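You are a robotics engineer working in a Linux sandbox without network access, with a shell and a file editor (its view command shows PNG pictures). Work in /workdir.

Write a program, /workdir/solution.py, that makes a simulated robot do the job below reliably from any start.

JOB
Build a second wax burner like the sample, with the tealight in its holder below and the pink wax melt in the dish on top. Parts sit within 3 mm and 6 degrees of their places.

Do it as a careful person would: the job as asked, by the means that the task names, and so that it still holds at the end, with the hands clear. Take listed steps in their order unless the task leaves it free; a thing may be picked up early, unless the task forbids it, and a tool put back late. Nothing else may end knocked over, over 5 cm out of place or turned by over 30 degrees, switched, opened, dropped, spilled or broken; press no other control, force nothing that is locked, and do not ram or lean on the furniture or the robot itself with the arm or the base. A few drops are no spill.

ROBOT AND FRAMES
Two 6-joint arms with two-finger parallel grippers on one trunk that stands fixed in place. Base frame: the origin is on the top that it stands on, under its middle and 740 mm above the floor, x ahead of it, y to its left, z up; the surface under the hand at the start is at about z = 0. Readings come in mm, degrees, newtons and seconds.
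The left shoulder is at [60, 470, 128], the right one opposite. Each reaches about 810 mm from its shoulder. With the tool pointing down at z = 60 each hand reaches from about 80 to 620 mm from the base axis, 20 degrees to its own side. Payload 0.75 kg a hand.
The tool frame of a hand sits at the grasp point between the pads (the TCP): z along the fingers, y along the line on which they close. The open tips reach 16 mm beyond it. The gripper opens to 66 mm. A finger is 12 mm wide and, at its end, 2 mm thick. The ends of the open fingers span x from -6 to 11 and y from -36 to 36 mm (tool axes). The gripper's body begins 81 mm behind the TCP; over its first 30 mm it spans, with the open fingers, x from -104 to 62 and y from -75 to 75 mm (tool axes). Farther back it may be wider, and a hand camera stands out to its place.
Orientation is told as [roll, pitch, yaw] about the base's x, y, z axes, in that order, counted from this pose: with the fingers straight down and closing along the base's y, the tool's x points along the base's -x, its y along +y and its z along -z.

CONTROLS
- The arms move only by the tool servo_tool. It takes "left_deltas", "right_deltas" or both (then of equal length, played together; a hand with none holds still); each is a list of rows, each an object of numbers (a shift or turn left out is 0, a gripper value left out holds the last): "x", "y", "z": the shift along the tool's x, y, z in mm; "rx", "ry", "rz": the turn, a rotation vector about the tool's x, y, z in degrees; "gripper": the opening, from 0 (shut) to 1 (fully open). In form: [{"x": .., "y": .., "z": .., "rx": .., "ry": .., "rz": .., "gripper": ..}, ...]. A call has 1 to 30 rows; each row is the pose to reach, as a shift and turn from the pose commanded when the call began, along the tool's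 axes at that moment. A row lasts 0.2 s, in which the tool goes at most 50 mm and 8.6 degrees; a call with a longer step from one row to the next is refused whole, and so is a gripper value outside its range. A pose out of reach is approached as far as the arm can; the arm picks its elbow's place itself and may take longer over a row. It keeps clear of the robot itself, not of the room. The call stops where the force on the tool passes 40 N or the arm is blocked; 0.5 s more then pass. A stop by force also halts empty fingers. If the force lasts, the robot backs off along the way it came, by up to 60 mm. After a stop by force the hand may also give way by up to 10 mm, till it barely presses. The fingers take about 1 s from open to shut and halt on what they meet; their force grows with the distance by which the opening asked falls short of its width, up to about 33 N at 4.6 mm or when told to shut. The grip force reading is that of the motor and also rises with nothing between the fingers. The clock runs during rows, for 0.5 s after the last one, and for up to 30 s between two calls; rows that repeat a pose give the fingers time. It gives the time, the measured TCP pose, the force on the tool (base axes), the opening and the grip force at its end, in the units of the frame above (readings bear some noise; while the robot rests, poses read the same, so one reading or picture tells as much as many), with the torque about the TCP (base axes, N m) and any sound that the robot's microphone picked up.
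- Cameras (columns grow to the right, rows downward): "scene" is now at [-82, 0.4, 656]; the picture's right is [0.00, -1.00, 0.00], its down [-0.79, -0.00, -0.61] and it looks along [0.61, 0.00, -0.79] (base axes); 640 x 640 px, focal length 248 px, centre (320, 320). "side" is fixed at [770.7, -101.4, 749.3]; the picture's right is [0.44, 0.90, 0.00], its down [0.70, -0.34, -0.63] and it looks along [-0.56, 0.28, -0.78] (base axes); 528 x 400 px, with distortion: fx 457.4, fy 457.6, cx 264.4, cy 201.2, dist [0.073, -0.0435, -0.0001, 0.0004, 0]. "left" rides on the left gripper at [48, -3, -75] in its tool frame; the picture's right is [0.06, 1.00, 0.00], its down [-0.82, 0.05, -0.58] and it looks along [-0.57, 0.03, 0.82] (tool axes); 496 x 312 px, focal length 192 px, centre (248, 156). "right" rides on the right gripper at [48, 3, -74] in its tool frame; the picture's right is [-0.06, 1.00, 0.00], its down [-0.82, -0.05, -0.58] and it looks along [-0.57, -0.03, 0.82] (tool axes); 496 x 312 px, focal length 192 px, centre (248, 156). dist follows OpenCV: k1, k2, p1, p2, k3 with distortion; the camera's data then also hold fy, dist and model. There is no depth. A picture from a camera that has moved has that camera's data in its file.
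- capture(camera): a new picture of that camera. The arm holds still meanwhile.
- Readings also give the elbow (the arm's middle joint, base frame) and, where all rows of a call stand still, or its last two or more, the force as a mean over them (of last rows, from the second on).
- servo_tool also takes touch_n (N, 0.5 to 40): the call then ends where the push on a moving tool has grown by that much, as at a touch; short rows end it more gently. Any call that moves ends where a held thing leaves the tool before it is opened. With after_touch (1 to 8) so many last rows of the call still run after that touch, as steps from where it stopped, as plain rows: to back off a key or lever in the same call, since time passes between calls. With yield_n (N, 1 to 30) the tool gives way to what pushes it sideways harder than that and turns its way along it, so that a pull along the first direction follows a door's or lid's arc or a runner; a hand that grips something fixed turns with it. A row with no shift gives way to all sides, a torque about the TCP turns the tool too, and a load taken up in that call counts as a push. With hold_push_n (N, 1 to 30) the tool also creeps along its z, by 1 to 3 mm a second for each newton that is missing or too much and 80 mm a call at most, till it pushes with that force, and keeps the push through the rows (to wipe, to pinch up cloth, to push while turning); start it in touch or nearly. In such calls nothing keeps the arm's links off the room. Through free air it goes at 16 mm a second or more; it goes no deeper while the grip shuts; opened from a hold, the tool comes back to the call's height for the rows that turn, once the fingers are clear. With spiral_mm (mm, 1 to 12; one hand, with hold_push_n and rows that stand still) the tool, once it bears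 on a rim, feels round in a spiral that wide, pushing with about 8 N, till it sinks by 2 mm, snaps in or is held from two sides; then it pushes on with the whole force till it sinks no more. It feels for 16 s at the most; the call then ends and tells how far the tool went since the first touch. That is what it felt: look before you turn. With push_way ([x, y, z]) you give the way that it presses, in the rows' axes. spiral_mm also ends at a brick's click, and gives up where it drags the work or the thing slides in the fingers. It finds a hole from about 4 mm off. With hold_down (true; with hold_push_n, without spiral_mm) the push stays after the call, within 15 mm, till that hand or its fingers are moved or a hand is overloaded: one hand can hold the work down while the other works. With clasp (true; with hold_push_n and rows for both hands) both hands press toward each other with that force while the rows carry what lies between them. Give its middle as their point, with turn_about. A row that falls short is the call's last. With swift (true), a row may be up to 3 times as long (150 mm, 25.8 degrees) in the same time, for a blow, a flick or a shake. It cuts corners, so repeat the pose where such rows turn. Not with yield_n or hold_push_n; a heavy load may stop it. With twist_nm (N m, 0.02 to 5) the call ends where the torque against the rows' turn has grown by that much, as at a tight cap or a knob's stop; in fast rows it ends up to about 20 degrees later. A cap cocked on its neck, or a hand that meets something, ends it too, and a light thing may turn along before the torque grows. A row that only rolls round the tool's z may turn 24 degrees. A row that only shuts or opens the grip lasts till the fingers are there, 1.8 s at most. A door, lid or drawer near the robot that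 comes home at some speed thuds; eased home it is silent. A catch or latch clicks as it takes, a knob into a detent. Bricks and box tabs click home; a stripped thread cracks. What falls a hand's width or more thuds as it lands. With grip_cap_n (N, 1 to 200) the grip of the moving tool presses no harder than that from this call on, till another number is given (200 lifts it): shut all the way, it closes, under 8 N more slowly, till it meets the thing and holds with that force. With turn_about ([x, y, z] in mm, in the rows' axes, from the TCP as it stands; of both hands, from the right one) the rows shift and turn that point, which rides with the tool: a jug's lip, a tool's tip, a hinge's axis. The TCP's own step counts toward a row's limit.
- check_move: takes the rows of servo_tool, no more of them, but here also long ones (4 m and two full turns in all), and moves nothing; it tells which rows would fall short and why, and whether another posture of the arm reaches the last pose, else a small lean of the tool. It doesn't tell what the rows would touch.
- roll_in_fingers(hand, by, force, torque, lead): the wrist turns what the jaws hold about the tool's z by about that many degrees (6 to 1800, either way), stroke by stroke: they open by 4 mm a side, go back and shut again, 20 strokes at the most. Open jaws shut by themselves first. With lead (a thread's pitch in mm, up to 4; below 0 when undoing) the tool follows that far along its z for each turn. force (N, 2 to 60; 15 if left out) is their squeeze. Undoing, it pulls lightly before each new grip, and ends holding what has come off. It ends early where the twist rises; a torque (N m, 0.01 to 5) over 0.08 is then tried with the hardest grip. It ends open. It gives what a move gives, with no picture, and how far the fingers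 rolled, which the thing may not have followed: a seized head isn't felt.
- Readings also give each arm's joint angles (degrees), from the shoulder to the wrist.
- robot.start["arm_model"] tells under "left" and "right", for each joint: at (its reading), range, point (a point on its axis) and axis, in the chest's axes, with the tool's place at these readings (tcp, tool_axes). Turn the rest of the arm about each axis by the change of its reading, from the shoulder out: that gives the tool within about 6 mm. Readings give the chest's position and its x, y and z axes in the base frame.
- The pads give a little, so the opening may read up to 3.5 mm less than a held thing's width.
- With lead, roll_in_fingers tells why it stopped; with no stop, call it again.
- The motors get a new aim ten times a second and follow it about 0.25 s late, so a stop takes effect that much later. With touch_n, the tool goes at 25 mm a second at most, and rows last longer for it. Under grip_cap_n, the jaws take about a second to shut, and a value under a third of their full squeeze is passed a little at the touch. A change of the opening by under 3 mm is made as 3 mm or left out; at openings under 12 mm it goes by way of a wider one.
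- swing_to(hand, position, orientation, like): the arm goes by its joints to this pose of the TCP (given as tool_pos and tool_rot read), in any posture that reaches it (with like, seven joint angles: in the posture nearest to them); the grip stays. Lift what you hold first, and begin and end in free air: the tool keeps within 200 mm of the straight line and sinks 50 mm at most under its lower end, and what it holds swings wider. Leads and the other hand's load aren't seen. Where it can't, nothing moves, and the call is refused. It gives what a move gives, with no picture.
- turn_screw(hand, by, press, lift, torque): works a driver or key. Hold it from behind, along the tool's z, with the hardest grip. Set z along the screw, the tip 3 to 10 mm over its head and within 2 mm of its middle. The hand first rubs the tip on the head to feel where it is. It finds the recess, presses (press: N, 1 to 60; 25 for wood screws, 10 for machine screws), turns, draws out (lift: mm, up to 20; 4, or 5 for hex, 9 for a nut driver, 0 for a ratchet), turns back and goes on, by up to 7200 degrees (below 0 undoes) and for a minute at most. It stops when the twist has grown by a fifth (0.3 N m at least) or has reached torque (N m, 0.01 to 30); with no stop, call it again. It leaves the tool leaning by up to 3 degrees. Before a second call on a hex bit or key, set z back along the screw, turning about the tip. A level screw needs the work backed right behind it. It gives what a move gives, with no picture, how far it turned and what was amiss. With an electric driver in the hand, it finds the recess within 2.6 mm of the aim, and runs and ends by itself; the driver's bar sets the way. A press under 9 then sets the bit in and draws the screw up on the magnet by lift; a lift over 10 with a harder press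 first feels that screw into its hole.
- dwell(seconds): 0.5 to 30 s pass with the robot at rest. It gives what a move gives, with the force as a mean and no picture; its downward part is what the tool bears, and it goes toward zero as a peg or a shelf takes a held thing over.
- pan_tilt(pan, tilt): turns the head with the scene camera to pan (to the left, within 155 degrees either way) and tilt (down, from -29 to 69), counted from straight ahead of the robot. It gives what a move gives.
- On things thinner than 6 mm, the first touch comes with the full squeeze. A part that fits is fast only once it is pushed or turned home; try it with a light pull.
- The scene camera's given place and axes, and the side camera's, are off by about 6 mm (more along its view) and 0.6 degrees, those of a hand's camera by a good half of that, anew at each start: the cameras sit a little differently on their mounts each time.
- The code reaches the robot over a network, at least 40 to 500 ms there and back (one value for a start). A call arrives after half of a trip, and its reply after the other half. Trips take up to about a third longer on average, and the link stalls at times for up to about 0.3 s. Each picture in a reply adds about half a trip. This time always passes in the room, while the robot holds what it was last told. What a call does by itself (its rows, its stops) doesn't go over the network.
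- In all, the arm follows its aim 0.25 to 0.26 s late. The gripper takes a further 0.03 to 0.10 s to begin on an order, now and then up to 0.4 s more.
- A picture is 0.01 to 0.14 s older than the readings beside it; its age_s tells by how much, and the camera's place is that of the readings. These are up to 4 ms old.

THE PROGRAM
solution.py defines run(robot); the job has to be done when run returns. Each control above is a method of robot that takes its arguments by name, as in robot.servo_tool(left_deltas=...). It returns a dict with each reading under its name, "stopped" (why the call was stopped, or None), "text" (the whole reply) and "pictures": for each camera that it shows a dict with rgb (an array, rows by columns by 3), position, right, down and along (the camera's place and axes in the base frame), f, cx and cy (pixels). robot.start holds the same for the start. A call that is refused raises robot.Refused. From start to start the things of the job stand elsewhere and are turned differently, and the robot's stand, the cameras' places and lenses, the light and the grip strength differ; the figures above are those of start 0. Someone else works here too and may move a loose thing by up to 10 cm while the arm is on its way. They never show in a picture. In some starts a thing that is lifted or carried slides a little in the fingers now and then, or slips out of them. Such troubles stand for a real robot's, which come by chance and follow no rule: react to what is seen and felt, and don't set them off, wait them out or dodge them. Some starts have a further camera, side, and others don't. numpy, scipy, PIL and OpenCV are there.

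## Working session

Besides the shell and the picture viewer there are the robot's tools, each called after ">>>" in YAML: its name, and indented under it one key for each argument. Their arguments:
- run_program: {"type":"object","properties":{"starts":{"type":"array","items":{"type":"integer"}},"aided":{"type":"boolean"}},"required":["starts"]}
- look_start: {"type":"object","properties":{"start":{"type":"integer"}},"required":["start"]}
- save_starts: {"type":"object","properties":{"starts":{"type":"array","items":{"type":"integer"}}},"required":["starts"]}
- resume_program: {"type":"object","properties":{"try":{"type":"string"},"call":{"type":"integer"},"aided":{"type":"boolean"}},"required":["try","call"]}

Start 0 reads:
time: 0.0
left_tool_pos: [339.9, 339.5, 318.9]
left_tool_rot: [0.4, 0.9, 0.0]
left_ft_force: [1.0, 0.2, 0.2]
left_torque: [-0.07, -0.01, -0.01]
left_width: 66.0
left_grip_force: 0.0
left_joint angles: [25.0, -6.6, 0.0, 80.0, 0.0, 107.6, 24.9]
left_elbow: [82.0, 460.1, 433.0]
right_tool_pos: [286.8, 1.3, 223.5]
right_tool_rot: [-1.1, 0.7, 0.6]
right_ft_force: [0.4, -0.5, 0.3]
right_torque: [-0.01, 0.02, 0.01]
right_width: 66.0
right_grip_force: 0.0
right_joint angles: [64.3, 45.6, 0.0, 19.2, 0.2, 116.5, 63.7]
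right_elbow: [170.9, -238.9, 295.1]
chest position: [-0.0, -0.1, 128.0]
chest axes: [[1.0, -0.0002, 0.0], [0.0002, 1.0, 0.0], [0.0, 0.0, 1.0]]
head pan, tilt: [0.2, 52.6]
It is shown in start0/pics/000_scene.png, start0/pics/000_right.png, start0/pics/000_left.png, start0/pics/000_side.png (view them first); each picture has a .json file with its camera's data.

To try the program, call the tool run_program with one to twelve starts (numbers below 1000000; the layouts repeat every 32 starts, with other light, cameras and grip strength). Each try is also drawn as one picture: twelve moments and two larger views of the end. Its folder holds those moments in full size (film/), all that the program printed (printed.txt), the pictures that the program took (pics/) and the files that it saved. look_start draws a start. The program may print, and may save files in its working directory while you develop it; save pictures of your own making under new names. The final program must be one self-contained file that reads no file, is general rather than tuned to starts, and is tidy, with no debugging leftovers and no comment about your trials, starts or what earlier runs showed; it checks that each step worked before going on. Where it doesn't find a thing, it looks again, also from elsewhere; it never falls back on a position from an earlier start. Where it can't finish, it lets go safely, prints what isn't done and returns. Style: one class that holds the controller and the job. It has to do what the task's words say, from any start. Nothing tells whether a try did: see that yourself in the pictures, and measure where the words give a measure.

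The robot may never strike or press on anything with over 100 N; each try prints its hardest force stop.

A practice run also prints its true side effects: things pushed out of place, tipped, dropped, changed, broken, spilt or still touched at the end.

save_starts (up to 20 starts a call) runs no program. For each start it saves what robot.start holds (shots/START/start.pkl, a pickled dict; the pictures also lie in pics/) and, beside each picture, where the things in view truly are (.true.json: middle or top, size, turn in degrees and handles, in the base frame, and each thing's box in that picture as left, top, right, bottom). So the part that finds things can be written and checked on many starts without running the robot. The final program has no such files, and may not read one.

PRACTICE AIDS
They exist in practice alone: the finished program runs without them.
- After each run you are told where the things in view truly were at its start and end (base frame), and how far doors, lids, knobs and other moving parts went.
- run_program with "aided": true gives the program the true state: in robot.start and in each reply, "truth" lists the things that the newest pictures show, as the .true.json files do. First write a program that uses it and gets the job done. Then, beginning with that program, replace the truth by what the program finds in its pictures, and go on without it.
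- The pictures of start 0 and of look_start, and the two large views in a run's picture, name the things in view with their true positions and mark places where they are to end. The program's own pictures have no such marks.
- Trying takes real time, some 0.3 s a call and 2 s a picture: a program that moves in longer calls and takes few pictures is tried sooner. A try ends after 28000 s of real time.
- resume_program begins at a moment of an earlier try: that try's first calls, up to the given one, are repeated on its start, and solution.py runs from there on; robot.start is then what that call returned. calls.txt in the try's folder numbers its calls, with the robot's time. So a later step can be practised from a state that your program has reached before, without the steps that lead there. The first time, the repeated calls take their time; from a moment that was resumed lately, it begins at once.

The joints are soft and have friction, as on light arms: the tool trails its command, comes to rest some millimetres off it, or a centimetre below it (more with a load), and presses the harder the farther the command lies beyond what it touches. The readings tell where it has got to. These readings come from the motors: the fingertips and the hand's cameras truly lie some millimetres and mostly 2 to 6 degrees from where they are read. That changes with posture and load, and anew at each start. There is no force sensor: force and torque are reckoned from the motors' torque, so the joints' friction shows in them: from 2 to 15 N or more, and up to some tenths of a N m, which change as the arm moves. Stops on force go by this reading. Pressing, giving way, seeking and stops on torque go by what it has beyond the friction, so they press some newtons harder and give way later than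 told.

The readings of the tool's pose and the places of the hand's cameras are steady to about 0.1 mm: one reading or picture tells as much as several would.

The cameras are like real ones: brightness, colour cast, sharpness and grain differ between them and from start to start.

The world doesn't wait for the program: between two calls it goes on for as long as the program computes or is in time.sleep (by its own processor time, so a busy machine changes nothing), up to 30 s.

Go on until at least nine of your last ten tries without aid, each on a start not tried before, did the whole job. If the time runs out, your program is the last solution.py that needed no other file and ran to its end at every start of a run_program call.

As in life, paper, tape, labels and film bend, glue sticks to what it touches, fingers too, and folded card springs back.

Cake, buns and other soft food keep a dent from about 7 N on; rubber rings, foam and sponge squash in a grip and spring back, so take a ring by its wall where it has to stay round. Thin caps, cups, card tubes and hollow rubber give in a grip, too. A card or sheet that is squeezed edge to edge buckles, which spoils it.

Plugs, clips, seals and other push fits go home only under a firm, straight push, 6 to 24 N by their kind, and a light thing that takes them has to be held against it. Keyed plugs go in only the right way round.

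```bash
cd /workdir; ls -laR . | head -60; cat start0/pics/*.json
```

```text
.:
total 16
drwxr-xr-x  4 agent agent 4096 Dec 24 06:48 .
drwxr-xr-x 22 root  root  4096 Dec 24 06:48 ..
drwxr-xr-x  2 agent agent 4096 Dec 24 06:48 pics
drwxr-xr-x  3 agent agent 4096 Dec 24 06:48 start0

./pics:
total 8
drwxr-xr-x 2 agent agent 4096 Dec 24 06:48 .
drwxr-xr-x 4 agent agent 4096 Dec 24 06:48 ..

./start0:
total 12
drwxr-xr-x 3 agent agent 4096 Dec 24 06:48 .
drwxr-xr-x 4 agent agent 4096 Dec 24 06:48 ..
drwxr-xr-x 2 agent agent 4096 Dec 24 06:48 pics

./start0/pics:
total 1292
drwxr-xr-x 2 agent agent   4096 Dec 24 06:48 .
drwxr-xr-x 3 agent agent   4096 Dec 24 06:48 ..
-rw-r--r-- 1 agent agent    194 Jan  1  1970 000_left.json
-rw-r--r-- 1 agent agent 196584 Jan  1  1970 000_left.png
-rw-r--r-- 1 agent agent    192 Jan  1  1970 000_right.json
-rw-r--r-- 1 agent agent 230466 Jan  1  1970 000_right.png
-rw-r--r-- 1 agent agent    187 Jan  1  1970 000_scene.json
-rw-r--r-- 1 agent agent 577997 Jan  1  1970 000_scene.png
-rw-r--r-- 1 agent agent    273 Jan  1  1970 000_side.json
-rw-r--r-- 1 agent agent 283269 Jan  1  1970 000_side.png
{"position": [292.3, 335.9, 394.0], "right": [-0.0595, 0.9982, 0.0078], "down": [0.8253, 0.0448, 0.563], "along": [0.5616, 0.0399, -0.8265], "f": 191.5, "cx": 248.0, "cy": 156.0, "age_s": 0.099}{"position": [240.0, 4.6, 298.3], "right": [0.0493, 0.9986, -0.02], "down": [0.8236, -0.0293, 0.5664], "along": [0.565, -0.0445, -0.8239], "f": 191.5, "cx": 248.0, "cy": 156.0, "age_s": 0.118}{"position": [-82.0, 0.4, 656.0], "right": [0.004, -1.0, 0.0], "down": [-0.7947, -0.0032, -0.607], "along": [0.607, 0.0024, -0.7947], "f": 247.8, "cx": 320.0, "cy": 320.0, "age_s": 0.115}{"position": [770.7, -101.4, 749.3], "right": [0.4384, 0.8988, 0.0], "down": [0.6999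, -0.3414, -0.6274], "along": [-0.5639, 0.2751, -0.7787], "f": 457.4, "cx": 264.4, "cy": 201.2, "fy": 457.6, "dist": [0.073, -0.0435, -0.0001, 0.0004, 0], "model": "radial", "age_s": 0.104}
```

View /workdir/start0/pics/000_scene.png

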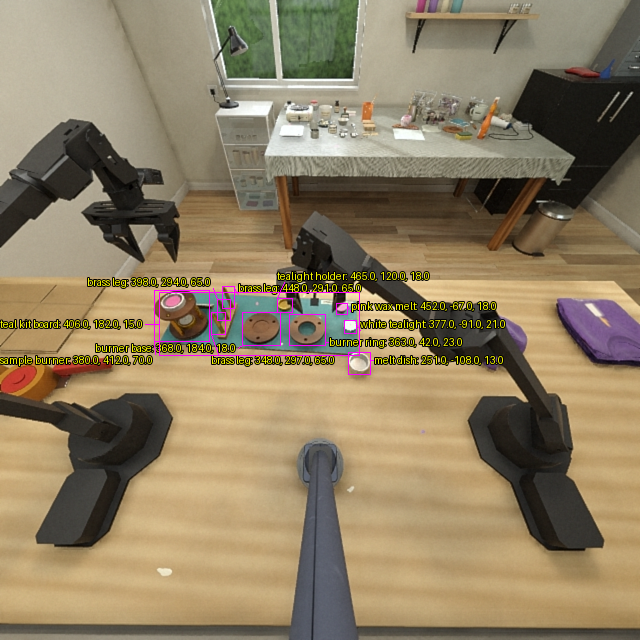

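View /workdir/start0/pics/000_right.png

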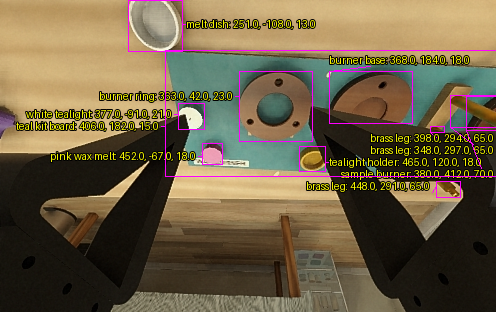

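View /workdir/start0/pics/000_left.png

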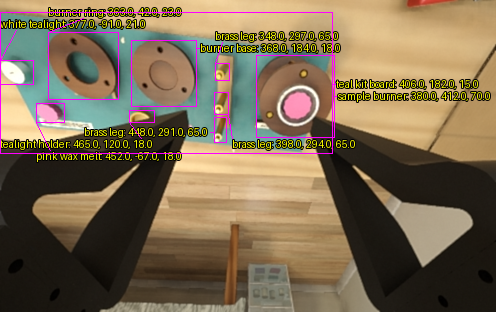

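View /workdir/start0/pics/000_side.png

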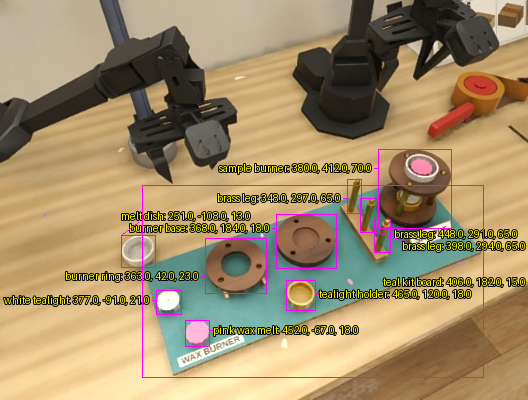

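>>> save_starts:
  starts: [0,1,2,3,4,5,6,7,8,9,10,11,12,13,14,15,16,17,18,19]

```text
shots/0: start.pkl, pics/000_scene.true.json, pics/000_right.true.json, pics/000_left.true.json, pics/000_side.true.json
shots/1: start.pkl, pics/000_scene.true.json, pics/000_right.true.json, pics/000_left.true.json, pics/000_side.true.json
shots/2: start.pkl, pics/000_scene.true.json, pics/000_right.true.json, pics/000_left.true.json, pics/000_side.true.json
shots/3: start.pkl, pics/000_scene.true.json, pics/000_right.true.json, pics/000_left.true.json, pics/000_side.true.json
shots/4: start.pkl, pics/000_scene.true.json, pics/000_right.true.json, pics/000_left.true.json, pics/000_side.true.json
shots/5: start.pkl, pics/000_scene.true.json, pics/000_right.true.json, pics/000_left.true.json, pics/000_side.true.json
shots/6: start.pkl, pics/000_scene.true.json, pics/000_right.true.json, pics/000_left.true.json, pics/000_side.true.json
shots/7: start.pkl, pics/000_scene.true.json, pics/000_right.true.json, pics/000_left.true.json, pics/000_side.true.json
shots/8: start.pkl, pics/000_scene.true.json, pics/000_right.true.json, pics/000_left.true.json, pics/000_side.true.json
shots/9: start.pkl, pics/000_scene.true.json, pics/000_right.true.json, pics/000_left.true.json, pics/000_side.true.json
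shots/10: start.pkl, pics/000_scene.true.json, pics/000_right.true.json, pics/000_left.true.json, pics/000_side.true.json
shots/11: start.pkl, pics/000_scene.true.json, pics/000_right.true.json, pics/000_left.true.json, pics/000_side.true.json
shots/12: start.pkl, pics/000_scene.true.json, pics/000_right.true.json, pics/000_left.true.json, pics/000_side.true.json
shots/13: start.pkl, pics/000_scene.true.json, pics/000_right.true.json, pics/000_left.true.json, pics/000_side.true.json
shots/14: start.pkl, pics/000_scene.true.json, pics/000_right.true.json, pics/000_left.true.json, pics/000_side.true.json
shots/15: start.pkl, pics/000_scene.true.json, pics/000_right.true.json, pics/000_left.true.json, pics/000_side.true.json
shots/16: start.pkl, pics/000_scene.true.json, pics/000_right.true.json, pics/000_left.true.json, pics/000_side.true.json
shots/17: start.pkl, pics/000_scene.true.json, pics/000_right.true.json, pics/000_left.true.json, pics/000_side.true.json
shots/18: start.pkl, pics/000_scene.true.json, pics/000_right.true.json, pics/000_left.true.json, pics/000_side.true.json
shots/19: start.pkl, pics/000_scene.true.json, pics/000_right.true.json, pics/000_left.true.json, pics/000_side.true.json
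```

```bash
cd /workdir; nproc; free -g; python3 -c "import cv2,scipy,numpy,PIL;print(cv2.__version__,scipy.__version__,numpy.__version__)"; python3 --version; pip list 2>/dev/null
```

```text
2
               total        used        free      shared  buff/cache   available
Mem:               3           0           3           0           0           3
Swap:              0           0           0
4.12.0 1.16.1 2.3.5
Python 3.13.15
```

```bash
cd /workdir; cat shots/0/pics/000_scene.true.json; echo; python3 -c "
import pickle
s=pickle.load(open('shots/0/start.pkl','rb'))
for k,v in s.items():
    if k=='pictures':
        for c,p in v.items(): print(c,{kk:(vv if kk!='rgb' else vv.shape) for kk,vv in p.items()})
    else: print(k,':',v)
"; ls shots/0/pics
```

```text
{"time_s": 0.0, "things": [{"name": "burner base", "centre": [368.0, 184.0, 18.0], "size": [112.0, 112.0, 18.0], "yaw": 86.0, "tilt": 0, "foot_top_z": [9.0, 27.0], "box": [242, 312, 280, 345]}, {"name": "brass leg", "centre": [448.0, 291.0, 65.0], "size": [13.0, 13.0, 103.0], "yaw": 86.0, "tilt": 0, "foot_top_z": [14.0, 117.0], "box": [222, 286, 234, 308]}, {"name": "brass leg", "centre": [398.0, 294.0, 65.0], "size": [13.0, 13.0, 103.0], "yaw": 86.0, "tilt": 0, "foot_top_z": [14.0, 117.0], "box": [217, 299, 230, 320]}, {"name": "brass leg", "centre": [348.0, 297.0, 65.0], "size": [13.0, 13.0, 103.0], "yaw": 86.0, "tilt": 0, "foot_top_z": [14.0, 117.0], "box": [211, 312, 225, 334]}, {"name": "tealight holder", "centre": [465.0, 120.0, 18.0], "size": [48.0, 48.0, 18.0], "yaw": 86.0, "tilt": 0, "foot_top_z": [9.0, 27.0], "box": [277, 298, 292, 312]}, {"name": "white tealight", "centre": [377.0, -91.0, 21.0], "size": [38.0, 38.0, 23.0], "yaw": 53.0, "tilt": 0, "foot_top_z": [9.0, 32.0], "box": [344, 320, 356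, 333]}, {"name": "burner ring", "centre": [363.0, 42.0, 23.0], "size": [110.0, 110.0, 10.0], "yaw": 86.0, "tilt": 0, "foot_top_z": [18.0, 28.0], "box": [289, 314, 325, 345]}, {"name": "melt dish", "centre": [251.0, -108.0, 13.0], "size": [58.0, 58.0, 26.0], "yaw": -75.0, "tilt": 0, "foot_top_z": [0.0, 26.0], "box": [348, 352, 370, 374]}, {"name": "pink wax melt", "centre": [452.0, -67.0, 18.0], "size": [39.0, 39.0, 18.0], "yaw": -41.0, "tilt": 0, "foot_top_z": [9.0, 27.0], "box": [336, 303, 347, 314]}, {"name": "sample burner", "centre": [380.0, 412.0, 70.0], "size": [112.0, 112.0, 122.0], "yaw": 86.0, "tilt": 0, "foot_top_z": [9.0, 131.0], "box": [154, 290, 209, 341]}, {"name": "teal kit board", "centre": [406.0, 182.0, 15.0], "size": [600.0, 210.0, 29.0], "yaw": 86.0, "tilt": 0, "foot_top_z": [0.0, 29.0], "box": [159, 292, 359, 355]}]}
stopped : None
text : time: 0.0
left_tool_pos: [339.9, 339.5, 318.9]
left_tool_rot: [0.4, 0.9, 0.0]
left_ft_force: [1.0, 0.2, 0.2]
left_torque: [-0.07, -0.01, -0.01]
left_width: 66.0
left_grip_force: 0.0
left_joint angles: [25.0, -6.6, 0.0, 80.0, 0.0, 107.6, 24.9]
left_elbow: [82.0, 460.1, 433.0]
right_tool_pos: [286.8, 1.3, 223.5]
right_tool_rot: [-1.1, 0.7, 0.6]
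right_ft_force: [0.4, -0.5, 0.3]
right_torque: [-0.01, 0.02, 0.01]
right_width: 66.0
right_grip_force: 0.0
right_joint angles: [64.3, 45.6, 0.0, 19.2, 0.2, 116.5, 63.7]
right_elbow: [170.9, -238.9, 295.1]
chest position: [-0.0, -0.1, 128.0]
chest axes: [[1.0, -0.0002, 0.0], [0.0002, 1.0, 0.0], [0.0, 0.0, 1.0]]
head pan, tilt: [0.2, 52.6]
time : 0.0
left_tool_pos : [339.9, 339.5, 318.9]
left_tool_rot : [0.4, 0.9, 0.0]
left_ft_force : [1.0, 0.2, 0.2]
left_torque : [-0.07, -0.01, -0.01]
left_width : 66.0
left_grip_force : 0.0
left_joint angles : [25.0, -6.6, 0.0, 80.0, 0.0, 107.6, 24.9]
left_elbow : [82.0, 460.1, 433.0]
right_tool_pos : [286.8, 1.3, 223.5]
right_tool_rot : [-1.1, 0.7, 0.6]
right_ft_force : [0.4, -0.5, 0.3]
right_torque : [-0.01, 0.02, 0.01]
right_width : 66.0
right_grip_force : 0.0
right_joint angles : [64.3, 45.6, 0.0, 19.2, 0.2, 116.5, 63.7]
right_elbow : [170.9, -238.9, 295.1]
chest position : [-0.0, -0.1, 128.0]
chest axes : [[1.0, -0.0002, 0.0], [0.0002, 1.0, 0.0], [0.0, 0.0, 1.0]]
head pan, tilt : [0.2, 52.6]
scene {'position': array([-8.20e+01,  4.00e-01,  6.56e+02]), 'right': array([ 0.004, -1.   ,  0.   ]), 'down': array([-0.7947, -0.0032, -0.607 ]), 'along': array([ 0.607 ,  0.0024, -0.7947]), 'f': 247.8, 'cx': 320.0, 'cy': 320.0, 'age_s': 0.115, 'rgb': (640, 640, 3)}
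right {'position': array([240. ,   4.6, 298.3]), 'right': array([ 0.0493,  0.9986, -0.02  ]), 'down': array([ 0.8236, -0.0293,  0.5664]), 'along': array([ 0.565 , -0.0445, -0.8239]), 'f': 191.5, 'cx': 248.0, 'cy': 156.0, 'age_s': 0.118, 'rgb': (312, 496, 3)}
left {'position': array([292.3, 335.9, 394. ]), 'right': array([-0.0595,  0.9982,  0.0078]), 'down': array([0.8253, 0.0448, 0.563 ]), 'along': array([ 0.5616,  0.0399, -0.8265]), 'f': 191.5, 'cx': 248.0, 'cy': 156.0, 'age_s': 0.099, 'rgb': (312, 496, 3)}
side {'position': array([ 770.7, -101.4,  749.3]), 'right': array([0.4384, 0.8988, 0.    ]), 'down': array([ 0.6999, -0.3414, -0.6274]), 'along': array([-0.5639,  0.2751, -0.7787]), 'f': 457.4, 'cx': 264.4, 'cy': 201.2, 'fy': 457.6, 'dist': array([ 0.073 , -0.0435, -0.0001,  0.0004,  0.    ]), 'model': 'radial', 'age_s': 0.104, 'rgb': (400, 528, 3)}
arm_model : {'left': {'at': [24.96, -6.61, 0.0, 80.02, 0.05, 107.59, 24.93], 'range': [[-175.0, 175.0], [-104.0, 70.0], [0.0, 0.0], [2.0, 178.0], [-175.0, 175.0], [-105.0, 126.0], [-175.0, 175.0]], 'point': [[60.0, 470.0, -48.0], [60.0, 470.0, 0.0], [60.0, 470.0, 0.0], [82.3, 459.6, 304.9], [256.1, 378.7, 362.0], [343.0, 338.3, 390.6], [341.3, 339.0, 285.8]], 'axis': [[0.0, 0.0, -1.0], [0.422, 0.9066, 0.0], [0.0, 0.0, 0.0], [0.422, 0.9066, 0.0], [-0.8689, 0.4044, -0.2856], [0.4222, 0.9065, -0.0008], [0.016, -0.0066, 0.9999]], 'slides': [False, False, False, False, False, False, False], 'tcp': [339.8, 339.6, 190.9], 'tool_axes': [[-0.9999, -0.0002, 0.0153], [-0.0001, 1.0, 0.0066], [-0.0153, 0.0066, -0.9999]]}, 'right': {'at': [64.26, 45.6, 0.0, 19.2, 0.18, 116.51, 63.66], 'range': [[-175.0, 175.0], [-104.0, 70.0], [0.0, 0.0], [2.0, 178.0], [-175.0, 175.0], [-105.0, 126.0], [-175.0, 175.0]], 'point': [[60.0, -470.0, -48.0],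 [60.0, -470.0, 0.0], [60.0, -470.0, 0.0], [171.2, -239.4, 167.4], [249.8, -76.4, 252.5], [289.1, 5.1, 295.1], [287.8, 3.1, 190.3]], 'axis': [[0.0, 0.0, 1.0], [-0.9007, 0.4343, 0.0], [0.0, 0.0, 0.0], [-0.9007, 0.4343, 0.0], [0.393, 0.8151, 0.4256], [-0.9013, 0.4332, 0.0028], [-0.0125, -0.0195, -0.9997]], 'slides': [False, False, False, False, False, False, False], 'tcp': [286.7, 1.2, 95.4], 'tool_axes': [[-0.9999, -0.0109, 0.0119], [-0.0111, 0.9998, -0.0193], [-0.0117, -0.0195, -0.9997]]}}
000_left.json
000_left.png
000_left.true.json
000_right.json
000_right.png
000_right.true.json
000_scene.json
000_scene.png
000_scene.true.json
000_side.json
000_side.png
000_side.true.json
```

>>> save_starts:
  starts: [20,21,22,23,24,25,26,27,28,29,30,31]

```text
shots/20: start.pkl, pics/000_scene.true.json, pics/000_right.true.json, pics/000_left.true.json, pics/000_side.true.json
shots/21: start.pkl, pics/000_scene.true.json, pics/000_right.true.json, pics/000_left.true.json, pics/000_side.true.json
shots/22: start.pkl, pics/000_scene.true.json, pics/000_right.true.json, pics/000_left.true.json, pics/000_side.true.json
shots/23: start.pkl, pics/000_scene.true.json, pics/000_right.true.json, pics/000_left.true.json, pics/000_side.true.json
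shots/24: start.pkl, pics/000_scene.true.json, pics/000_right.true.json, pics/000_left.true.json, pics/000_side.true.json
shots/25: start.pkl, pics/000_scene.true.json, pics/000_right.true.json, pics/000_left.true.json, pics/000_side.true.json
shots/26: start.pkl, pics/000_scene.true.json, pics/000_right.true.json, pics/000_left.true.json, pics/000_side.true.json
shots/27: start.pkl, pics/000_scene.true.json, pics/000_right.true.json, pics/000_left.true.json, pics/000_side.true.json
shots/28: start.pkl, pics/000_scene.true.json, pics/000_right.true.json, pics/000_left.true.json, pics/000_side.true.json
shots/29: start.pkl, pics/000_scene.true.json, pics/000_right.true.json, pics/000_left.true.json, pics/000_side.true.json
shots/30: start.pkl, pics/000_scene.true.json, pics/000_right.true.json, pics/000_left.true.json, pics/000_side.true.json
shots/31: start.pkl, pics/000_scene.true.json, pics/000_right.true.json, pics/000_left.true.json, pics/000_side.true.json
```

```bash
cd /workdir; cat > summ.py <<'E'
import json,pickle,glob
for s in range(32):
    T={}
    th=[]
    for f in sorted(glob.glob(f'shots/{s}/pics/*.true.json')):
        for t in json.load(open(f))['things']:
            k=(t['name'],tuple(t['centre']))
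            T[k]=t
    st=pickle.load(open(f'shots/{s}/start.pkl','rb'))
    print(s,list(st['pictures']),st['left_tool_pos'],st['right_tool_pos'],st['head pan, tilt'], st['pictures']['scene']['position'], st['pictures']['scene']['f'], st['pictures']['left']['f'], st['left_width'])
    print('   ',' | '.join(f"{k[0].split()[-1]} {[int(x) for x in t['centre']]} y{int(t['yaw'])} s{[int(x) for x in t['size']]}" for k,t in sorted(T.items())))
E
python3 summ.py
```

```text
0 ['scene', 'right', 'left', 'side'] [339.9, 339.5, 318.9] [286.8, 1.3, 223.5] [0.2, 52.6] [-8.20e+01  4.00e-01  6.56e+02] 247.8 191.5 66.0
    leg [348, 297, 65] y86 s[13, 13, 103] | leg [398, 294, 65] y86 s[13, 13, 103] | leg [448, 291, 65] y86 s[13, 13, 103] | base [368, 184, 18] y86 s[112, 112, 18] | ring [363, 42, 23] y86 s[110, 110, 10] | dish [251, -108, 13] y-75 s[58, 58, 26] | melt [452, -67, 18] y-41 s[39, 39, 18] | burner [380, 412, 70] y86 s[112, 112, 122] | board [406, 182, 15] y86 s[600, 210, 29] | holder [465, 120, 18] y86 s[48, 48, 18] | tealight [377, -91, 21] y53 s[38, 38, 23]
1 ['scene', 'right', 'left', 'side'] [330.6, 256.7, 281.9] [343.3, -75.0, 223.1] [16.9, 58.2] [-91.3  20.9 648.7] 326.3 191.5 66.0
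    leg [356, 287, 65] y81 s[13, 13, 103] | leg [406, 278, 65] y81 s[13, 13, 103] | leg [455, 270, 65] y81 s[13, 13, 103] | base [365, 172, 18] y81 s[112, 112, 18] | ring [345, 31, 23] y81 s[110, 110, 10] | dish [270, -105, 22] y-86 s[58, 58, 26] | melt [388, -103, 18] y-123 s[39, 39, 18] | burner [399, 397, 70] y81 s[112, 112, 122] | board [402, 166, 15] y81 s[600, 210, 29] | holder [454, 98, 18] y81 s[48, 48, 18] | tealight [451, -109, 21] y-117 s[38, 38, 23]
2 ['scene', 'right', 'left', 'side'] [406.7, 340.6, 225.5] [347.1, -52.7, 223.6] [8.1, 45.5] [-75.9  11.9 666.1] 299.1 191.5 66.1
    leg [320, 282, 65] y90 s[13, 13, 103] | leg [370, 282, 65] y90 s[13, 13, 103] | leg [420, 282, 65] y90 s[13, 13, 103] | base [347, 170, 18] y90 s[112, 112, 18] | ring [350, 28, 23] y90 s[110, 110, 10] | dish [312, -139, 20] y-135 s[58, 58, 26] | melt [427, -139, 15] y-87 s[39, 39, 18] | burner [345, 398, 70] y90 s[112, 112, 122] | board [385, 170, 15] y90 s[600, 210, 29] | holder [447, 112, 18] y90 s[48, 48, 18] | tealight [509, -67, 16] y90 s[38, 38, 23]
3 ['scene', 'right', 'left', 'side'] [402.1, 428.6, 255.4] [394.9, -469.1, 202.2] [9.8, 57.5] [-88.4  12.3 649.7] 307.7 191.5 66.0Traceback (most recent call last):
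  File "/workdir/summ.py", line 11, in <module>
    print('   ',' | '.join(f"{k[0].split()[-1]} {[int(x) for x in t['centre']]} y{int(t['yaw'])} s{[int(x) for x in t['size']]}" for k,t in sorted(T.items())))
                ~~~~~~~~~~^^^^^^^^^^^^^^^^^^^^^^^^^^^^^^^^^^^^^^^^^^^^^^^^^^^^^^^^^^^^^^^^^^^^^^^^^^^^^^^^^^^^^^^^^^^^^^^^^^^^^^^^^^^^^^^^^^^^^^^^^^^^^^^^^^^^
  File "/workdir/summ.py", line 11, in <genexpr>
    print('   ',' | '.join(f"{k[0].split()[-1]} {[int(x) for x in t['centre']]} y{int(t['yaw'])} s{[int(x) for x in t['size']]}" for k,t in sorted(T.items())))
                                                                                      ~^^^^^^^
KeyError: 'yaw'
```

```bash
cd /workdir; sed -i "s/y{int(t\['yaw'\])} s{\[int(x) for x in t\['size'\]\]}/y{t.get('yaw')} t{t.get('tilt')}/" summ.py; python3 summ.py; cat shots/3/pics/000_scene.true.json
```

```text
0 ['scene', 'right', 'left', 'side'] [339.9, 339.5, 318.9] [286.8, 1.3, 223.5] [0.2, 52.6] [-8.20e+01  4.00e-01  6.56e+02] 247.8 191.5 66.0
    leg [348, 297, 65] y86.0 t0 | leg [398, 294, 65] y86.0 t0 | leg [448, 291, 65] y86.0 t0 | base [368, 184, 18] y86.0 t0 | ring [363, 42, 23] y86.0 t0 | dish [251, -108, 13] y-75.0 t0 | melt [452, -67, 18] y-41.0 t0 | burner [380, 412, 70] y86.0 t0 | board [406, 182, 15] y86.0 t0 | holder [465, 120, 18] y86.0 t0 | tealight [377, -91, 21] y53.0 t0
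1 ['scene', 'right', 'left', 'side'] [330.6, 256.7, 281.9] [343.3, -75.0, 223.1] [16.9, 58.2] [-91.3  20.9 648.7] 326.3 191.5 66.0
    leg [356, 287, 65] y81.0 t0 | leg [406, 278, 65] y81.0 t0 | leg [455, 270, 65] y81.0 t0 | base [365, 172, 18] y81.0 t0 | ring [345, 31, 23] y81.0 t0 | dish [270, -105, 22] y-86.0 t0 | melt [388, -103, 18] y-123.0 t0 | burner [399, 397, 70] y81.0 t0 | board [402, 166, 15] y81.0 t0 | holder [454, 98, 18] y81.0 t0 | tealight [451, -109, 21] y-117.0 t0
2 ['scene', 'right', 'left', 'side'] [406.7, 340.6, 225.5] [347.1, -52.7, 223.6] [8.1, 45.5] [-75.9  11.9 666.1] 299.1 191.5 66.1
    leg [320, 282, 65] y90.0 t0 | leg [370, 282, 65] y90.0 t0 | leg [420, 282, 65] y90.0 t0 | base [347, 170, 18] y90.0 t0 | ring [350, 28, 23] y90.0 t0 | dish [312, -139, 20] y-135.0 t18 | melt [427, -139, 15] y-87.0 t23 | burner [345, 398, 70] y90.0 t0 | board [385, 170, 15] y90.0 t0 | holder [447, 112, 18] y90.0 t0 | tealight [509, -67, 16] y90.0 t15
3 ['scene', 'right', 'left', 'side'] [402.1, 428.6, 255.4] [394.9, -469.1, 202.2] [9.8, 57.5] [-88.4  12.3 649.7] 307.7 191.5 66.0
    leg [332, 325, 65] y85.0 t0 | leg [382, 321, 65] y85.0 t0 | leg [431, 316, 65] y85.0 t0 | base [348, 211, 18] y85.0 t0 | ring [338, 70, 23] y85.0 t0 | dish [286, -65, 22] y119.0 t0 | melt [481, 34, 16] y-135.0 t30 | t-shirt [335, -502, 33] yNone tNone | gun [196, 729, 29] y100.0 t0 | burner [368, 439, 70] y85.0 t0 | board [386, 208, 15] y85.0 t0 | holder [443, 144, 18] y85.0 t0 | tealight [449, -94, 21] y57.0 t0
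4 ['scene', 'right', 'left', 'side'] [319.7, 271.3, 298.6] [350.1, -35.4, 222.9] [17.8, 48.4] [-81.5  25.2 661.9] 258.8 191.5 66.0
    leg [348, 298, 65] y87.0 t0 | leg [398, 295, 65] y87.0 t0 | leg [448, 293, 65] y87.0 t0 | base [369, 185, 18] y87.0 t0 | ring [365, 43, 23] y87.0 t0 | dish [300, -134, 18] y76.0 t12 | melt [245, 23, 9] y-97.0 t0 | burner [379, 412, 70] y87.0 t0 | board [407, 183, 15] y87.0 t0 | holder [466, 122, 18] y87.0 t0 | tealight [518, 27, 17] y77.0 t19
5 ['scene', 'right', 'left', 'side'] [327.1, 423.8, 269.3] [286.2, -13.3, 222.8] [7.0, 47.2] [-77.2  10.3 663.7] 241.3 191.5 65.9
    leg [345, 355, 65] y84.0 t0 | leg [394, 350, 65] y84.0 t0 | leg [444, 344, 65] y84.0 t0 | base [359, 241, 18] y84.0 t0 | ring [347, 99, 23] y84.0 t0 | dish [256, 4, 20] y78.0 t18 | melt [492, 44, 15] y-177.0 t22 | gun [196, 729, 29] y100.0 t0 | burner [382, 468, 70] y84.0 t0 | board [397, 237, 15] y84.0 t0 | holder [453, 172, 18] y84.0 t0 | tealight [420, -84, 16] y-126.0 t17
6 ['scene', 'right', 'left', 'side'] [345.3, 235.8, 225.1] [286.2, -33.7, 268.8] [18.3, 58.4] [-92.   22.6 648.5] 240.0 191.5 65.9
    leg [332, 274, 65] y89.0 t0 | leg [382, 274, 65] y89.0 t0 | leg [432, 273, 65] y89.0 t0 | base [357, 162, 18] y89.0 t0 | ring [358, 20, 23] y89.0 t0 | dish [492, -70, 22] y84.0 t0 | melt [407, -120, 18] y28.0 t0 | burner [358, 390, 70] y89.0 t0 | board [395, 161, 15] y89.0 t0 | holder [485, 3, 18] y89.0 t0 | tealight [246, -85, 12] y-40.0 t0
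7 ['scene', 'right', 'left', 'side'] [272.3, 411.6, 283.6] [394.7, -469.6, 202.0] [7.5, 56.7] [-87.1   9.6 650.7] 242.2 191.5 66.0
    leg [133, -62, 65] y-90.0 t0 | leg [183, -62, 65] y-90.0 t0 | leg [233, -62, 65] y-90.0 t0 | flap [224, -695, 2] yNone tNone | flap [220, -660, 9] yNone tNone | wall [130, -660, 9] yNone tNone | base [206, 50, 18] y-90.0 t0 | ring [203, 192, 23] y-90.0 t0 | leaflet [619, -780, 133] y-90.0 t0 | dish [256, 347, 22] y-16.0 t0 | melt [35, 204, 9] y159.0 t0 | t-shirt [215, 702, 33] yNone tNone | gun [354, -529, 29] y-80.0 t0 | burner [208, -178, 70] y-90.0 t0 | holder [106, 108, 18] y-90.0 t0 | tealight [102, 190, 21] y-90.0 t0
8 ['scene', 'right', 'left', 'side'] [324.4, 265.4, 278.8] [347.6, -50.4, 223.4] [9.5, 43.6] [-74.6  14.3 669. ] 267.5 191.5 66.0
    leg [371, 307, 65] y84.0 t0 | leg [421, 302, 65] y84.0 t0 | leg [470, 297, 65] y84.0 t0 | base [387, 193, 18] y84.0 t0 | ring [376, 51, 23] y84.0 t0 | dish [521, -62, 18] y80.0 t14 | melt [347, -101, 18] y-172.0 t0 | burner [407, 420, 70] y84.0 t0 | board [425, 189, 15] y84.0 t0 | holder [480, 125, 18] y84.0 t0 | tealight [279, -39, 16] y-24.0 t16
9 ['scene', 'right', 'left', 'side'] [271.6, 227.4, 306.7] [395.1, -609.5, 219.6] [14.5, 58.6] [-90.9  17.9 648.2] 255.9 191.5 66.0
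    leg [312, 346, 65] y92.0 t0 | leg [362, 348, 65] y92.0 t0 | leg [412, 350, 65] y92.0 t0 | base [343, 235, 18] y92.0 t0 | ring [351, 93, 23] y92.0 t0 | dish [301, -26, 22] y156.0 t0 | melt [450, -70, 15] y-167.0 t25 | t-shirt [334, -502, 33] yNone tNone | burner [334, 463, 70] y92.0 t0 | board [381, 236, 15] y92.0 t0 | holder [507, 31, 14] y-115.0 t15 | tealight [452, 99, 21] y92.0 t0
10 ['scene', 'right', 'left', 'side'] [296.5, 296.2, 345.6] [285.6, -23.4, 223.3] [21.3, 44.9] [-80.4  31.2 667. ] 254.6 191.5 66.1
    leg [373, 309, 65] y87.0 t0 | leg [423, 307, 65] y87.0 t0 | leg [473, 304, 65] y87.0 t0 | base [395, 196, 18] y87.0 t0 | ring [391, 54, 23] y87.0 t0 | dish [430, -82, 22] y-71.0 t0 | melt [520, -80, 18] y18.0 t0 | burner [404, 424, 70] y87.0 t0 | board [433, 194, 15] y87.0 t0 | holder [492, 133, 18] y87.0 t0 | tealight [519, -10, 21] y-162.0 t0
11 ['scene', 'right', 'left', 'side'] [314.8, 387.0, 292.5] [394.4, -469.8, 201.8] [5.4, 52.7] [-82.3   7.3 655.9] 295.2 191.5 66.0
    leg [367, 350, 65] y89.0 t0 | leg [417, 349, 65] y89.0 t0 | leg [467, 347, 65] y89.0 t0 | base [391, 237, 18] y89.0 t0 | ring [391, 95, 23] y89.0 t0 | dish [420, -61, 22] y29.0 t0 | melt [253, -101, 9] y79.0 t0 | t-shirt [335, -502, 33] yNone tNone | burner [394, 465, 70] y89.0 t0 | board [429, 236, 15] y89.0 t0 | holder [517, 386, 18] y-20.0 t0 | tealight [502, -116, 12] y57.0 t0
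12 ['scene', 'right', 'left', 'side'] [371.5, 361.5, 250.9] [286.2, -27.2, 263.3] [9.2, 56.1] [-86.8  11.8 651.3] 251.5 191.5 65.9
    leg [353, 301, 65] y89.0 t0 | leg [403, 300, 65] y89.0 t0 | leg [453, 300, 65] y89.0 t0 | base [378, 189, 18] y89.0 t0 | ring [379, 47, 23] y89.0 t0 | dish [493, -31, 22] y-158.0 t0 | melt [248, 3, 9] y6.0 t0 | burner [380, 417, 70] y89.0 t0 | board [416, 188, 15] y89.0 t0 | holder [477, 129, 18] y89.0 t0 | tealight [446, -126, 17] y147.0 t18
13 ['scene', 'right', 'left', 'side'] [404.1, 346.7, 257.9] [286.1, -21.8, 257.7] [3.8, 63.5] [-95.1   4.3 642.4] 286.0 191.5 66.0
    leg [349, 266, 65] y91.0 t0 | leg [399, 267, 65] y91.0 t0 | leg [449, 268, 65] y91.0 t0 | base [379, 155, 18] y91.0 t0 | ring [385, 13, 23] y91.0 t0 | dish [490, -140, 22] y-144.0 t0 | melt [525, -50, 18] y86.0 t0 | burner [372, 383, 70] y91.0 t0 | board [417, 156, 15] y91.0 t0 | holder [254, 316, 9] y-44.0 t0 | tealight [489, 38, 21] y-75.0 t0
14 ['scene', 'right', 'left', 'side'] [272.9, 226.6, 316.1] [286.4, -24.0, 222.7] [6.6, 57.6] [-88.    8.3 649.5] 314.7 191.5 66.0
    leg [371, 304, 65] y84.0 t0 | leg [421, 299, 65] y84.0 t0 | leg [471, 293, 65] y84.0 t0 | base [386, 190, 18] y84.0 t0 | ring [374, 48, 23] y84.0 t0 | dish [508, 8, 22] y-162.0 t0 | melt [246, -62, 9] y2.0 t0 | burner [409, 417, 70] y84.0 t0 | board [424, 186, 15] y84.0 t0 | holder [507, -114, 15] y102.0 t17 | tealight [498, 231, 21] y171.0 t0
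15 ['scene', 'right', 'left', 'side'] [347.5, 231.7, 225.3] [283.4, -43.7, 250.4] [2.3, 48.7] [-78.    3.4 661.6] 248.1 191.5 65.9
    leg [349, 298, 65] y86.0 t0 | leg [399, 295, 65] y86.0 t0 | leg [449, 292, 65] y86.0 t0 | base [369, 185, 18] y86.0 t0 | ring [363, 43, 23] y86.0 t0 | dish [247, 51, 13] y85.0 t0 | melt [346, -149, 9] y-83.0 t0 | burner [382, 412, 70] y86.0 t0 | board [407, 182, 15] y86.0 t0 | holder [475, -48, 18] y88.0 t0 | tealight [468, -129, 18] y-132.0 t27
16 ['scene', 'right', 'left', 'side'] [310.9, 400.4, 307.5] [394.5, -469.9, 201.9] [15.0, 60.5] [-93.4  17.9 645.9] 294.3 191.5 66.0
    leg [320, 342, 65] y95.0 t0 | leg [370, 347, 65] y95.0 t0 | leg [420, 351, 65] y95.0 t0 | base [358, 233, 18] y95.0 t0 | ring [374, 92, 23] y95.0 t0 | dish [271, -123, 13] y167.0 t0 | melt [495, -14, 18] y13.0 t0 | t-shirt [335, -502, 33] yNone tNone | burner [334, 460, 70] y95.0 t0 | board [396, 237, 15] y95.0 t0 | holder [481, 361, 18] y-146.0 t0 | tealight [425, -124, 12] y-137.0 t0
17 ['scene', 'right', 'left', 'side'] [269.5, 230.8, 332.5] [283.3, -48.6, 263.6] [6.7, 55.2] [-85.3   8.8 652.6] 291.8 191.5 66.0
    leg [355, 265, 65] y86.0 t0 | leg [405, 262, 65] y86.0 t0 | leg [455, 259, 65] y86.0 t0 | base [375, 152, 18] y86.0 t0 | ring [369, 10, 23] y86.0 t0 | dish [348, -152, 21] y53.0 t23 | melt [492, -70, 18] y150.0 t0 | burner [387, 379, 70] y86.0 t0 | board [413, 149, 15] y86.0 t0 | holder [471, 87, 18] y86.0 t0 | tealight [470, 5, 21] y86.0 t0
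18 ['scene', 'right', 'left', 'side'] [278.7, 219.0, 307.0] [349.4, -39.7, 223.5] [8.6, 48.9] [-79.   12.3 661.3] 330.8 191.5 65.9
    leg [339, 300, 65] y93.0 t0 | leg [389, 303, 65] y93.0 t0 | leg [439, 306, 65] y93.0 t0 | base [371, 190, 18] y93.0 t0 | ring [382, 48, 23] y93.0 t0 | dish [490, -123, 18] y83.0 t13 | melt [255, 2, 9] y82.0 t0 | burner [358, 418, 70] y93.0 t0 | board [409, 192, 15] y93.0 t0 | holder [373, -61, 18] y-58.0 t0 | tealight [250, -69, 12] y155.0 t0
19 ['scene', 'right', 'left', 'side'] [363.9, 420.4, 291.9] [394.4, -469.6, 202.2] [27.3, 65.7] [-104.7   28.5  639.9] 278.0 191.5 65.9
    leg [140, -2, 65] y-91.0 t0 | leg [190, -2, 65] y-91.0 t0 | leg [240, -3, 65] y-91.0 t0 | flap [224, -645, 2] yNone tNone | flap [220, -610, 9] yNone tNone | wall [130, -610, 9] yNone tNone | base [214, 110, 18] y-91.0 t0 | ring [212, 252, 23] y-91.0 t0 | leaflet [619, -730, 133] y-90.0 t0 | dish [259, 378, 22] y-109.0 t0 | melt [184, 379, 18] y56.0 t0 | gun [354, -479, 29] y-80.0 t0 | burner [214, -118, 70] y-91.0 t0 | box [350, -820, 18] y-87.0 t0 | holder [36, -95, 9] y-112.0 t0 | tealight [79, 284, 21] y-119.0 t0
20 ['scene', 'right', 'left', 'side'] [279.7, 376.7, 276.4] [394.5, -469.4, 202.3] [16.7, 56.6] [-89.4  21.2 650.8] 331.3 191.5 66.1
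    leg [319, 326, 65] y88.0 t0 | leg [369, 325, 65] y88.0 t0 | leg [419, 324, 65] y88.0 t0 | base [343, 214, 18] y88.0 t0 | ring [342, 72, 23] y88.0 t0 | dish [278, -45, 22] y66.0 t0 | melt [423, -62, 18] y54.0 t0 | t-shirt [335, -502, 33] yNone tNone | burner [347, 442, 70] y88.0 t0 | board [381, 213, 15] y88.0 t0 | holder [501, 322, 15] y30.0 t16 | tealight [486, 11, 19] y-67.0 t30
21 ['scene', 'right', 'left', 'side'] [384.0, 314.1, 270.5] [346.5, -56.8, 223.2] [9.7, 51.9] [-82.3  13.3 656.9] 244.3 191.5 66.0
    leg [326, 294, 65] y89.0 t0 | leg [376, 293, 65] y89.0 t0 | leg [426, 293, 65] y89.0 t0 | base [352, 182, 18] y89.0 t0 | ring [353, 40, 23] y89.0 t0 | dish [366, -129, 20] y-2.0 t18 | melt [457, -148, 9] y-148.0 t0 | burner [352, 410, 70] y89.0 t0 | board [390, 181, 15] y89.0 t0 | holder [505, 14, 15] y71.0 t16 | tealight [513, 305, 16] y43.0 t16
22 ['scene', 'right', 'left', 'side'] [362.6, 207.8, 225.7] [333.9, -110.5, 246.2] [3.6, 48.7] [-78.1   5.1 661.5] 249.8 191.5 66.0
    leg [340, 268, 65] y88.0 t0 | leg [390, 266, 65] y88.0 t0 | leg [440, 265, 65] y88.0 t0 | base [363, 155, 18] y88.0 t0 | ring [361, 13, 23] y88.0 t0 | dish [245, -146, 13] y-138.0 t0 | melt [372, -120, 18] y-112.0 t0 | t-shirt [334, -502, 33] yNone tNone | burner [369, 383, 70] y88.0 t0 | board [401, 154, 15] y88.0 t0 | holder [510, -126, 14] y-8.0 t15 | tealight [467, 59, 21] y8.0 t0
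23 ['scene', 'right', 'left', 'side'] [347.4, 286.1, 279.9] [342.3, -79.5, 223.6] [2.4, 57.8] [-87.8   3.1 649.2] 258.7 191.5 65.9
    leg [342, 315, 65] y86.0 t0 | leg [392, 312, 65] y86.0 t0 | leg [442, 309, 65] y86.0 t0 | base [362, 202, 18] y86.0 t0 | ring [356, 60, 23] y86.0 t0 | dish [298, -108, 19] y104.0 t16 | melt [376, -147, 9] y88.0 t0 | burner [375, 429, 70] y86.0 t0 | board [400, 199, 15] y86.0 t0 | holder [463, -149, 9] y-105.0 t0 | tealight [503, 371, 21] y-122.0 t0
24 ['scene', 'right', 'left', 'side'] [417.9, 390.8, 261.0] [287.1, -4.8, 223.2] [8.4, 51.5] [-81.6  11.6 657.5] 301.4 191.5 65.9
    leg [355, 276, 65] y88.0 t0 | leg [405, 274, 65] y88.0 t0 | leg [455, 272, 65] y88.0 t0 | base [378, 163, 18] y88.0 t0 | ring [376, 21, 23] y88.0 t0 | dish [492, -150, 20] y-109.0 t19 | melt [388, -85, 18] y167.0 t0 | burner [384, 391, 70] y88.0 t0 | board [416, 162, 15] y88.0 t0 | holder [253, 274, 9] y-35.0 t0 | tealight [499, -42, 21] y30.0 t0
25 ['scene', 'right', 'left', 'side'] [302.3, 347.3, 342.8] [394.7, -469.6, 202.3] [18.4, 57.8] [-91.5  22.8 649.1] 251.9 191.5 66.1
    leg [363, 327, 65] y82.0 t0 | leg [412, 320, 65] y82.0 t0 | leg [462, 313, 65] y82.0 t0 | base [373, 212, 18] y82.0 t0 | ring [356, 72, 23] y82.0 t0 | dish [286, -72, 22] y153.0 t0 | melt [480, -27, 18] y-7.0 t0 | t-shirt [335, -502, 33] yNone tNone | burner [404, 438, 70] y82.0 t0 | board [411, 207, 15] y82.0 t0 | holder [518, 317, 18] y2.0 t0 | tealight [502, 37, 18] y164.0 t23
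26 ['scene', 'right', 'left', 'side'] [326.3, 262.1, 226.4] [286.7, 4.0, 224.0] [9.4, 47.1] [-77.6  13.6 663.7] 313.8 191.5 66.1
    leg [318, 312, 65] y87.0 t0 | leg [368, 310, 65] y87.0 t0 | leg [417, 307, 65] y87.0 t0 | base [339, 199, 18] y87.0 t0 | ring [334, 57, 23] y87.0 t0 | dish [264, -83, 22] y-16.0 t0 | melt [450, -86, 18] y-120.0 t0 | burner [349, 427, 70] y87.0 t0 | board [377, 197, 15] y87.0 t0 | holder [446, 183, 18] y179.0 t0 | tealight [433, 10, 21] y103.0 t0
27 ['scene', 'right', 'left', 'side'] [412.8, 285.7, 225.2] [350.3, -35.8, 223.1] [20.3, 66.6] [-102.7   21.2  639. ] 292.1 191.5 65.9
    leg [134, -101, 65] y-92.0 t0 | leg [184, -103, 65] y-92.0 t0 | leg [234, -104, 65] y-92.0 t0 | base [210, 9, 18] y-92.0 t0 | ring [211, 151, 23] y-92.0 t0 | dish [227, 287, 22] y81.0 t0 | melt [91, 166, 18] y110.0 t0 | burner [206, -219, 70] y-92.0 t0 | board [172, 10, 15] y-92.0 t0 | holder [112, 69, 18] y-92.0 t0 | tealight [92, -116, 21] y79.0 t0
28 ['scene', 'right', 'left', 'side'] [408.4, 357.0, 261.8] [287.2, -1.8, 223.3] [18.0, 47.0] [-80.4  25.9 664. ] 257.7 191.5 66.1
    leg [340, 357, 65] y89.0 t0 | leg [390, 356, 65] y89.0 t0 | leg [440, 355, 65] y89.0 t0 | base [365, 244, 18] y89.0 t0 | ring [367, 102, 23] y89.0 t0 | dish [353, -50, 22] y-167.0 t0 | melt [430, -9, 18] y89.0 t0 | burner [366, 472, 70] y89.0 t0 | board [403, 244, 15] y89.0 t0 | holder [520, 24, 14] y152.0 t15 | tealight [247, -59, 12] y23.0 t0
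29 ['scene', 'right', 'left', 'side'] [286.7, 208.8, 295.9] [350.1, -35.5, 223.2] [5.1, 64.1] [-96.    5.8 641.6] 282.8 191.5 66.0
    leg [320, 282, 65] y90.0 t0 | leg [370, 282, 65] y90.0 t0 | leg [420, 282, 65] y90.0 t0 | base [347, 170, 18] y90.0 t0 | ring [350, 28, 23] y90.0 t0 | dish [284, -84, 22] y160.0 t0 | melt [375, -141, 14] y-133.0 t21 | burner [345, 398, 70] y90.0 t0 | board [385, 170, 15] y90.0 t0 | holder [521, -1, 9] y-88.0 t0 | tealight [508, -92, 16] y-104.0 t16
30 ['scene', 'right', 'left', 'side'] [349.3, 423.7, 304.6] [394.8, -469.5, 202.3] [27.2, 57.7] [-95.7  33.2 649.4] 262.9 191.5 65.9
    leg [130, -82, 65] y-90.0 t0 | leg [180, -82, 65] y-90.0 t0 | leg [230, -82, 65] y-90.0 t0 | carton [130, -695, 2] y-90.0 t0 | flap [220, -660, 9] yNone tNone | wall [130, -660, 9] yNone tNone | base [203, 30, 18] y-90.0 t0 | ring [200, 172, 23] y-90.0 t0 | leaflet [619, -780, 133] y-90.0 t0 | dish [303, 289, 13] y12.0 t0 | melt [107, 223, 18] y-113.0 t0 | t-shirt [215, 702, 33] yNone tNone | gun [354, -529, 29] y-80.0 t0 | burner [205, -198, 70] y-90.0 t0 | holder [103, 88, 18] y-90.0 t0 | tealight [29, 247, 12] y-29.0 t0
31 ['scene', 'right', 'left', 'side'] [424.2, 350.2, 225.2] [284.2, -42.7, 273.0] [15.4, 50.3] [-75.5  23.3 650.9] 309.2 191.5 65.9
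    leg [364, 319, 65] y87.0 t0 | leg [413, 316, 65] y87.0 t0 | leg [463, 313, 65] y87.0 t0 | base [384, 206, 18] y87.0 t0 | ring [378, 64, 23] y87.0 t0 | dish [407, -101, 21] y-172.0 t23 | melt [492, -1, 18] y95.0 t0 | burner [395, 433, 70] y87.0 t0 | board [422, 203, 15] y87.0 t0 | holder [518, -91, 16] y-142.0 t18 | tealight [265, 19, 12] y-2.0 t0
{"time_s": 0.0, "things": [{"name": "burner base", "centre": [348.0, 211.0, 18.0], "size": [112.0, 112.0, 18.0], "yaw": 85.0, "tilt": 0, "foot_top_z": [9.0, 27.0], "box": [249, 281, 295, 320]}, {"name": "brass leg", "centre": [431.0, 316.0, 65.0], "size": [13.0, 13.0, 103.0], "yaw": 85.0, "tilt": 0, "foot_top_z": [14.0, 117.0], "box": [232, 242, 244, 270]}, {"name": "brass leg", "centre": [382.0, 321.0, 65.0], "size": [13.0, 13.0, 103.0], "yaw": 85.0, "tilt": 0, "foot_top_z": [14.0, 117.0], "box": [223, 257, 237, 284]}, {"name": "brass leg", "centre": [332.0, 325.0, 65.0], "size": [13.0, 13.0, 103.0], "yaw": 85.0, "tilt": 0, "foot_top_z": [14.0, 117.0], "box": [214, 272, 229, 299]}, {"name": "tealight holder", "centre": [443.0, 144.0, 18.0], "size": [48.0, 48.0, 18.0], "yaw": 85.0, "tilt": 0, "foot_top_z": [9.0, 27.0], "box": [296, 266, 314, 284]}, {"name": "white tealight", "centre": [449.0, -94.0, 21.0], "size": [38.0, 38.0, 23.0], "yaw": 57.0, "tilt": 0, "foot_top_z": [9.0, 32.0], "box": [387, 277, 403, 292]}, {"name": "burner ring", "centre": [338.0, 70.0, 23.0], "size": [110.0, 110.0, 10.0], "yaw": 85.0, "tilt": 0, "foot_top_z": [18.0, 28.0], "box": [304, 291, 349, 329]}, {"name": "melt dish", "centre": [286.0, -65.0, 22.0], "size": [58.0, 58.0, 26.0], "yaw": 119.0, "tilt": 0, "foot_top_z": [9.0, 35.0], "box": [368, 322, 394, 348]}, {"name": "pink wax melt", "centre": [481.0, 34.0, 16.0], "size": [39.0, 39.0, 18.0], "yaw":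 -135.0, "tilt": 30, "foot_top_z": [-6.0, 38.0], "box": [341, 264, 356, 275]}, {"name": "purple t-shirt", "centre": [335.0, -502.0, 33.0], "corners": [[416.0, -440.0, 37.0], [287.0, -380.0, 12.0], [221.0, -551.0, 2.0], [402.0, -597.0, 9.0]], "top_z": 92.0, "own_corners": [[361.0, -458.0, 35.0], [370.0, -481.0, 1.0], [328.0, -542.0, 1.0], [310.0, -385.0, 11.0]], "lies_open": 0.18, "neck": [272.0, -495.0, 2.0], "box": [519, 308, 631, 398]}, {"name": "sample burner", "centre": [368.0, 439.0, 70.0], "size": [112.0, 112.0, 122.0], "yaw": 85.0, "tilt": 0, "foot_top_z": [9.0, 131.0], "box": [151, 240, 213, 301]}, {"name": "teal kit board", "centre": [386.0, 208.0, 15.0], "size": [600.0, 210.0, 29.0], "yaw": 85.0, "tilt": 0, "foot_top_z": [0.0, 29.0], "box": [155, 244, 396, 353]}, {"name": "red tape gun", "centre": [196.0, 729.0, 29.0], "size": [307.0, 125.0, 58.0], "yaw": 100.0, "tilt": 0, "foot_top_z": [0.0, 58.0], "handles": [[229.0, 640.0, 29.0]], "box": [0, 297, 116, 347]}]}
```

```bash
cd /workdir; cat > mont.py <<'E'
import sys,cv2,numpy as np
def mont(files,out,cols=4,w=None,labels=None):
    ims=[cv2.imread(f) if isinstance(f,str) else f for f in files]
    if w: ims=[cv2.resize(i,(w,int(i.shape[0]*w/i.shape[1])),interpolation=cv2.INTER_AREA if w<i.shape[1] else cv2.INTER_CUBIC) for i in ims]
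    H=max(i.shape[0] for i in ims);W=max(i.shape[1] for i in ims)
    rows=(len(ims)+cols-1)//cols
    M=np.zeros((rows*H,cols*W,3),np.uint8)
    for k,i in enumerate(ims):
        r,c=divmod(k,cols);M[r*H:r*H+i.shape[0],c*W:c*W+i.shape[1]]=i
        if labels: cv2.putText(M,str(labels[k]),(c*W+4,r*H+16),0,0.55,(0,255,255),2)
    cv2.imwrite(out,M)
if __name__=='__main__':
    mont(sys.argv[4:],sys.argv[1],int(sys.argv[2]),int(sys.argv[3]) or None,[f.split('/')[-1][:-4] for f in sys.argv[4:]])
E
python3 -c "
from mont import *
for a in (0,16):
    mont([f'shots/{s}/pics/000_scene.png' for s in range(a,a+16)],f'pics/m_scene{a}.png',4,480,list(range(a,a+16)))
    mont([f'shots/{s}/pics/000_side.png' for s in range(a,a+16)],f'pics/m_side{a}.png',4,480,list(range(a,a+16)))
"
```

```text
(no output)
```

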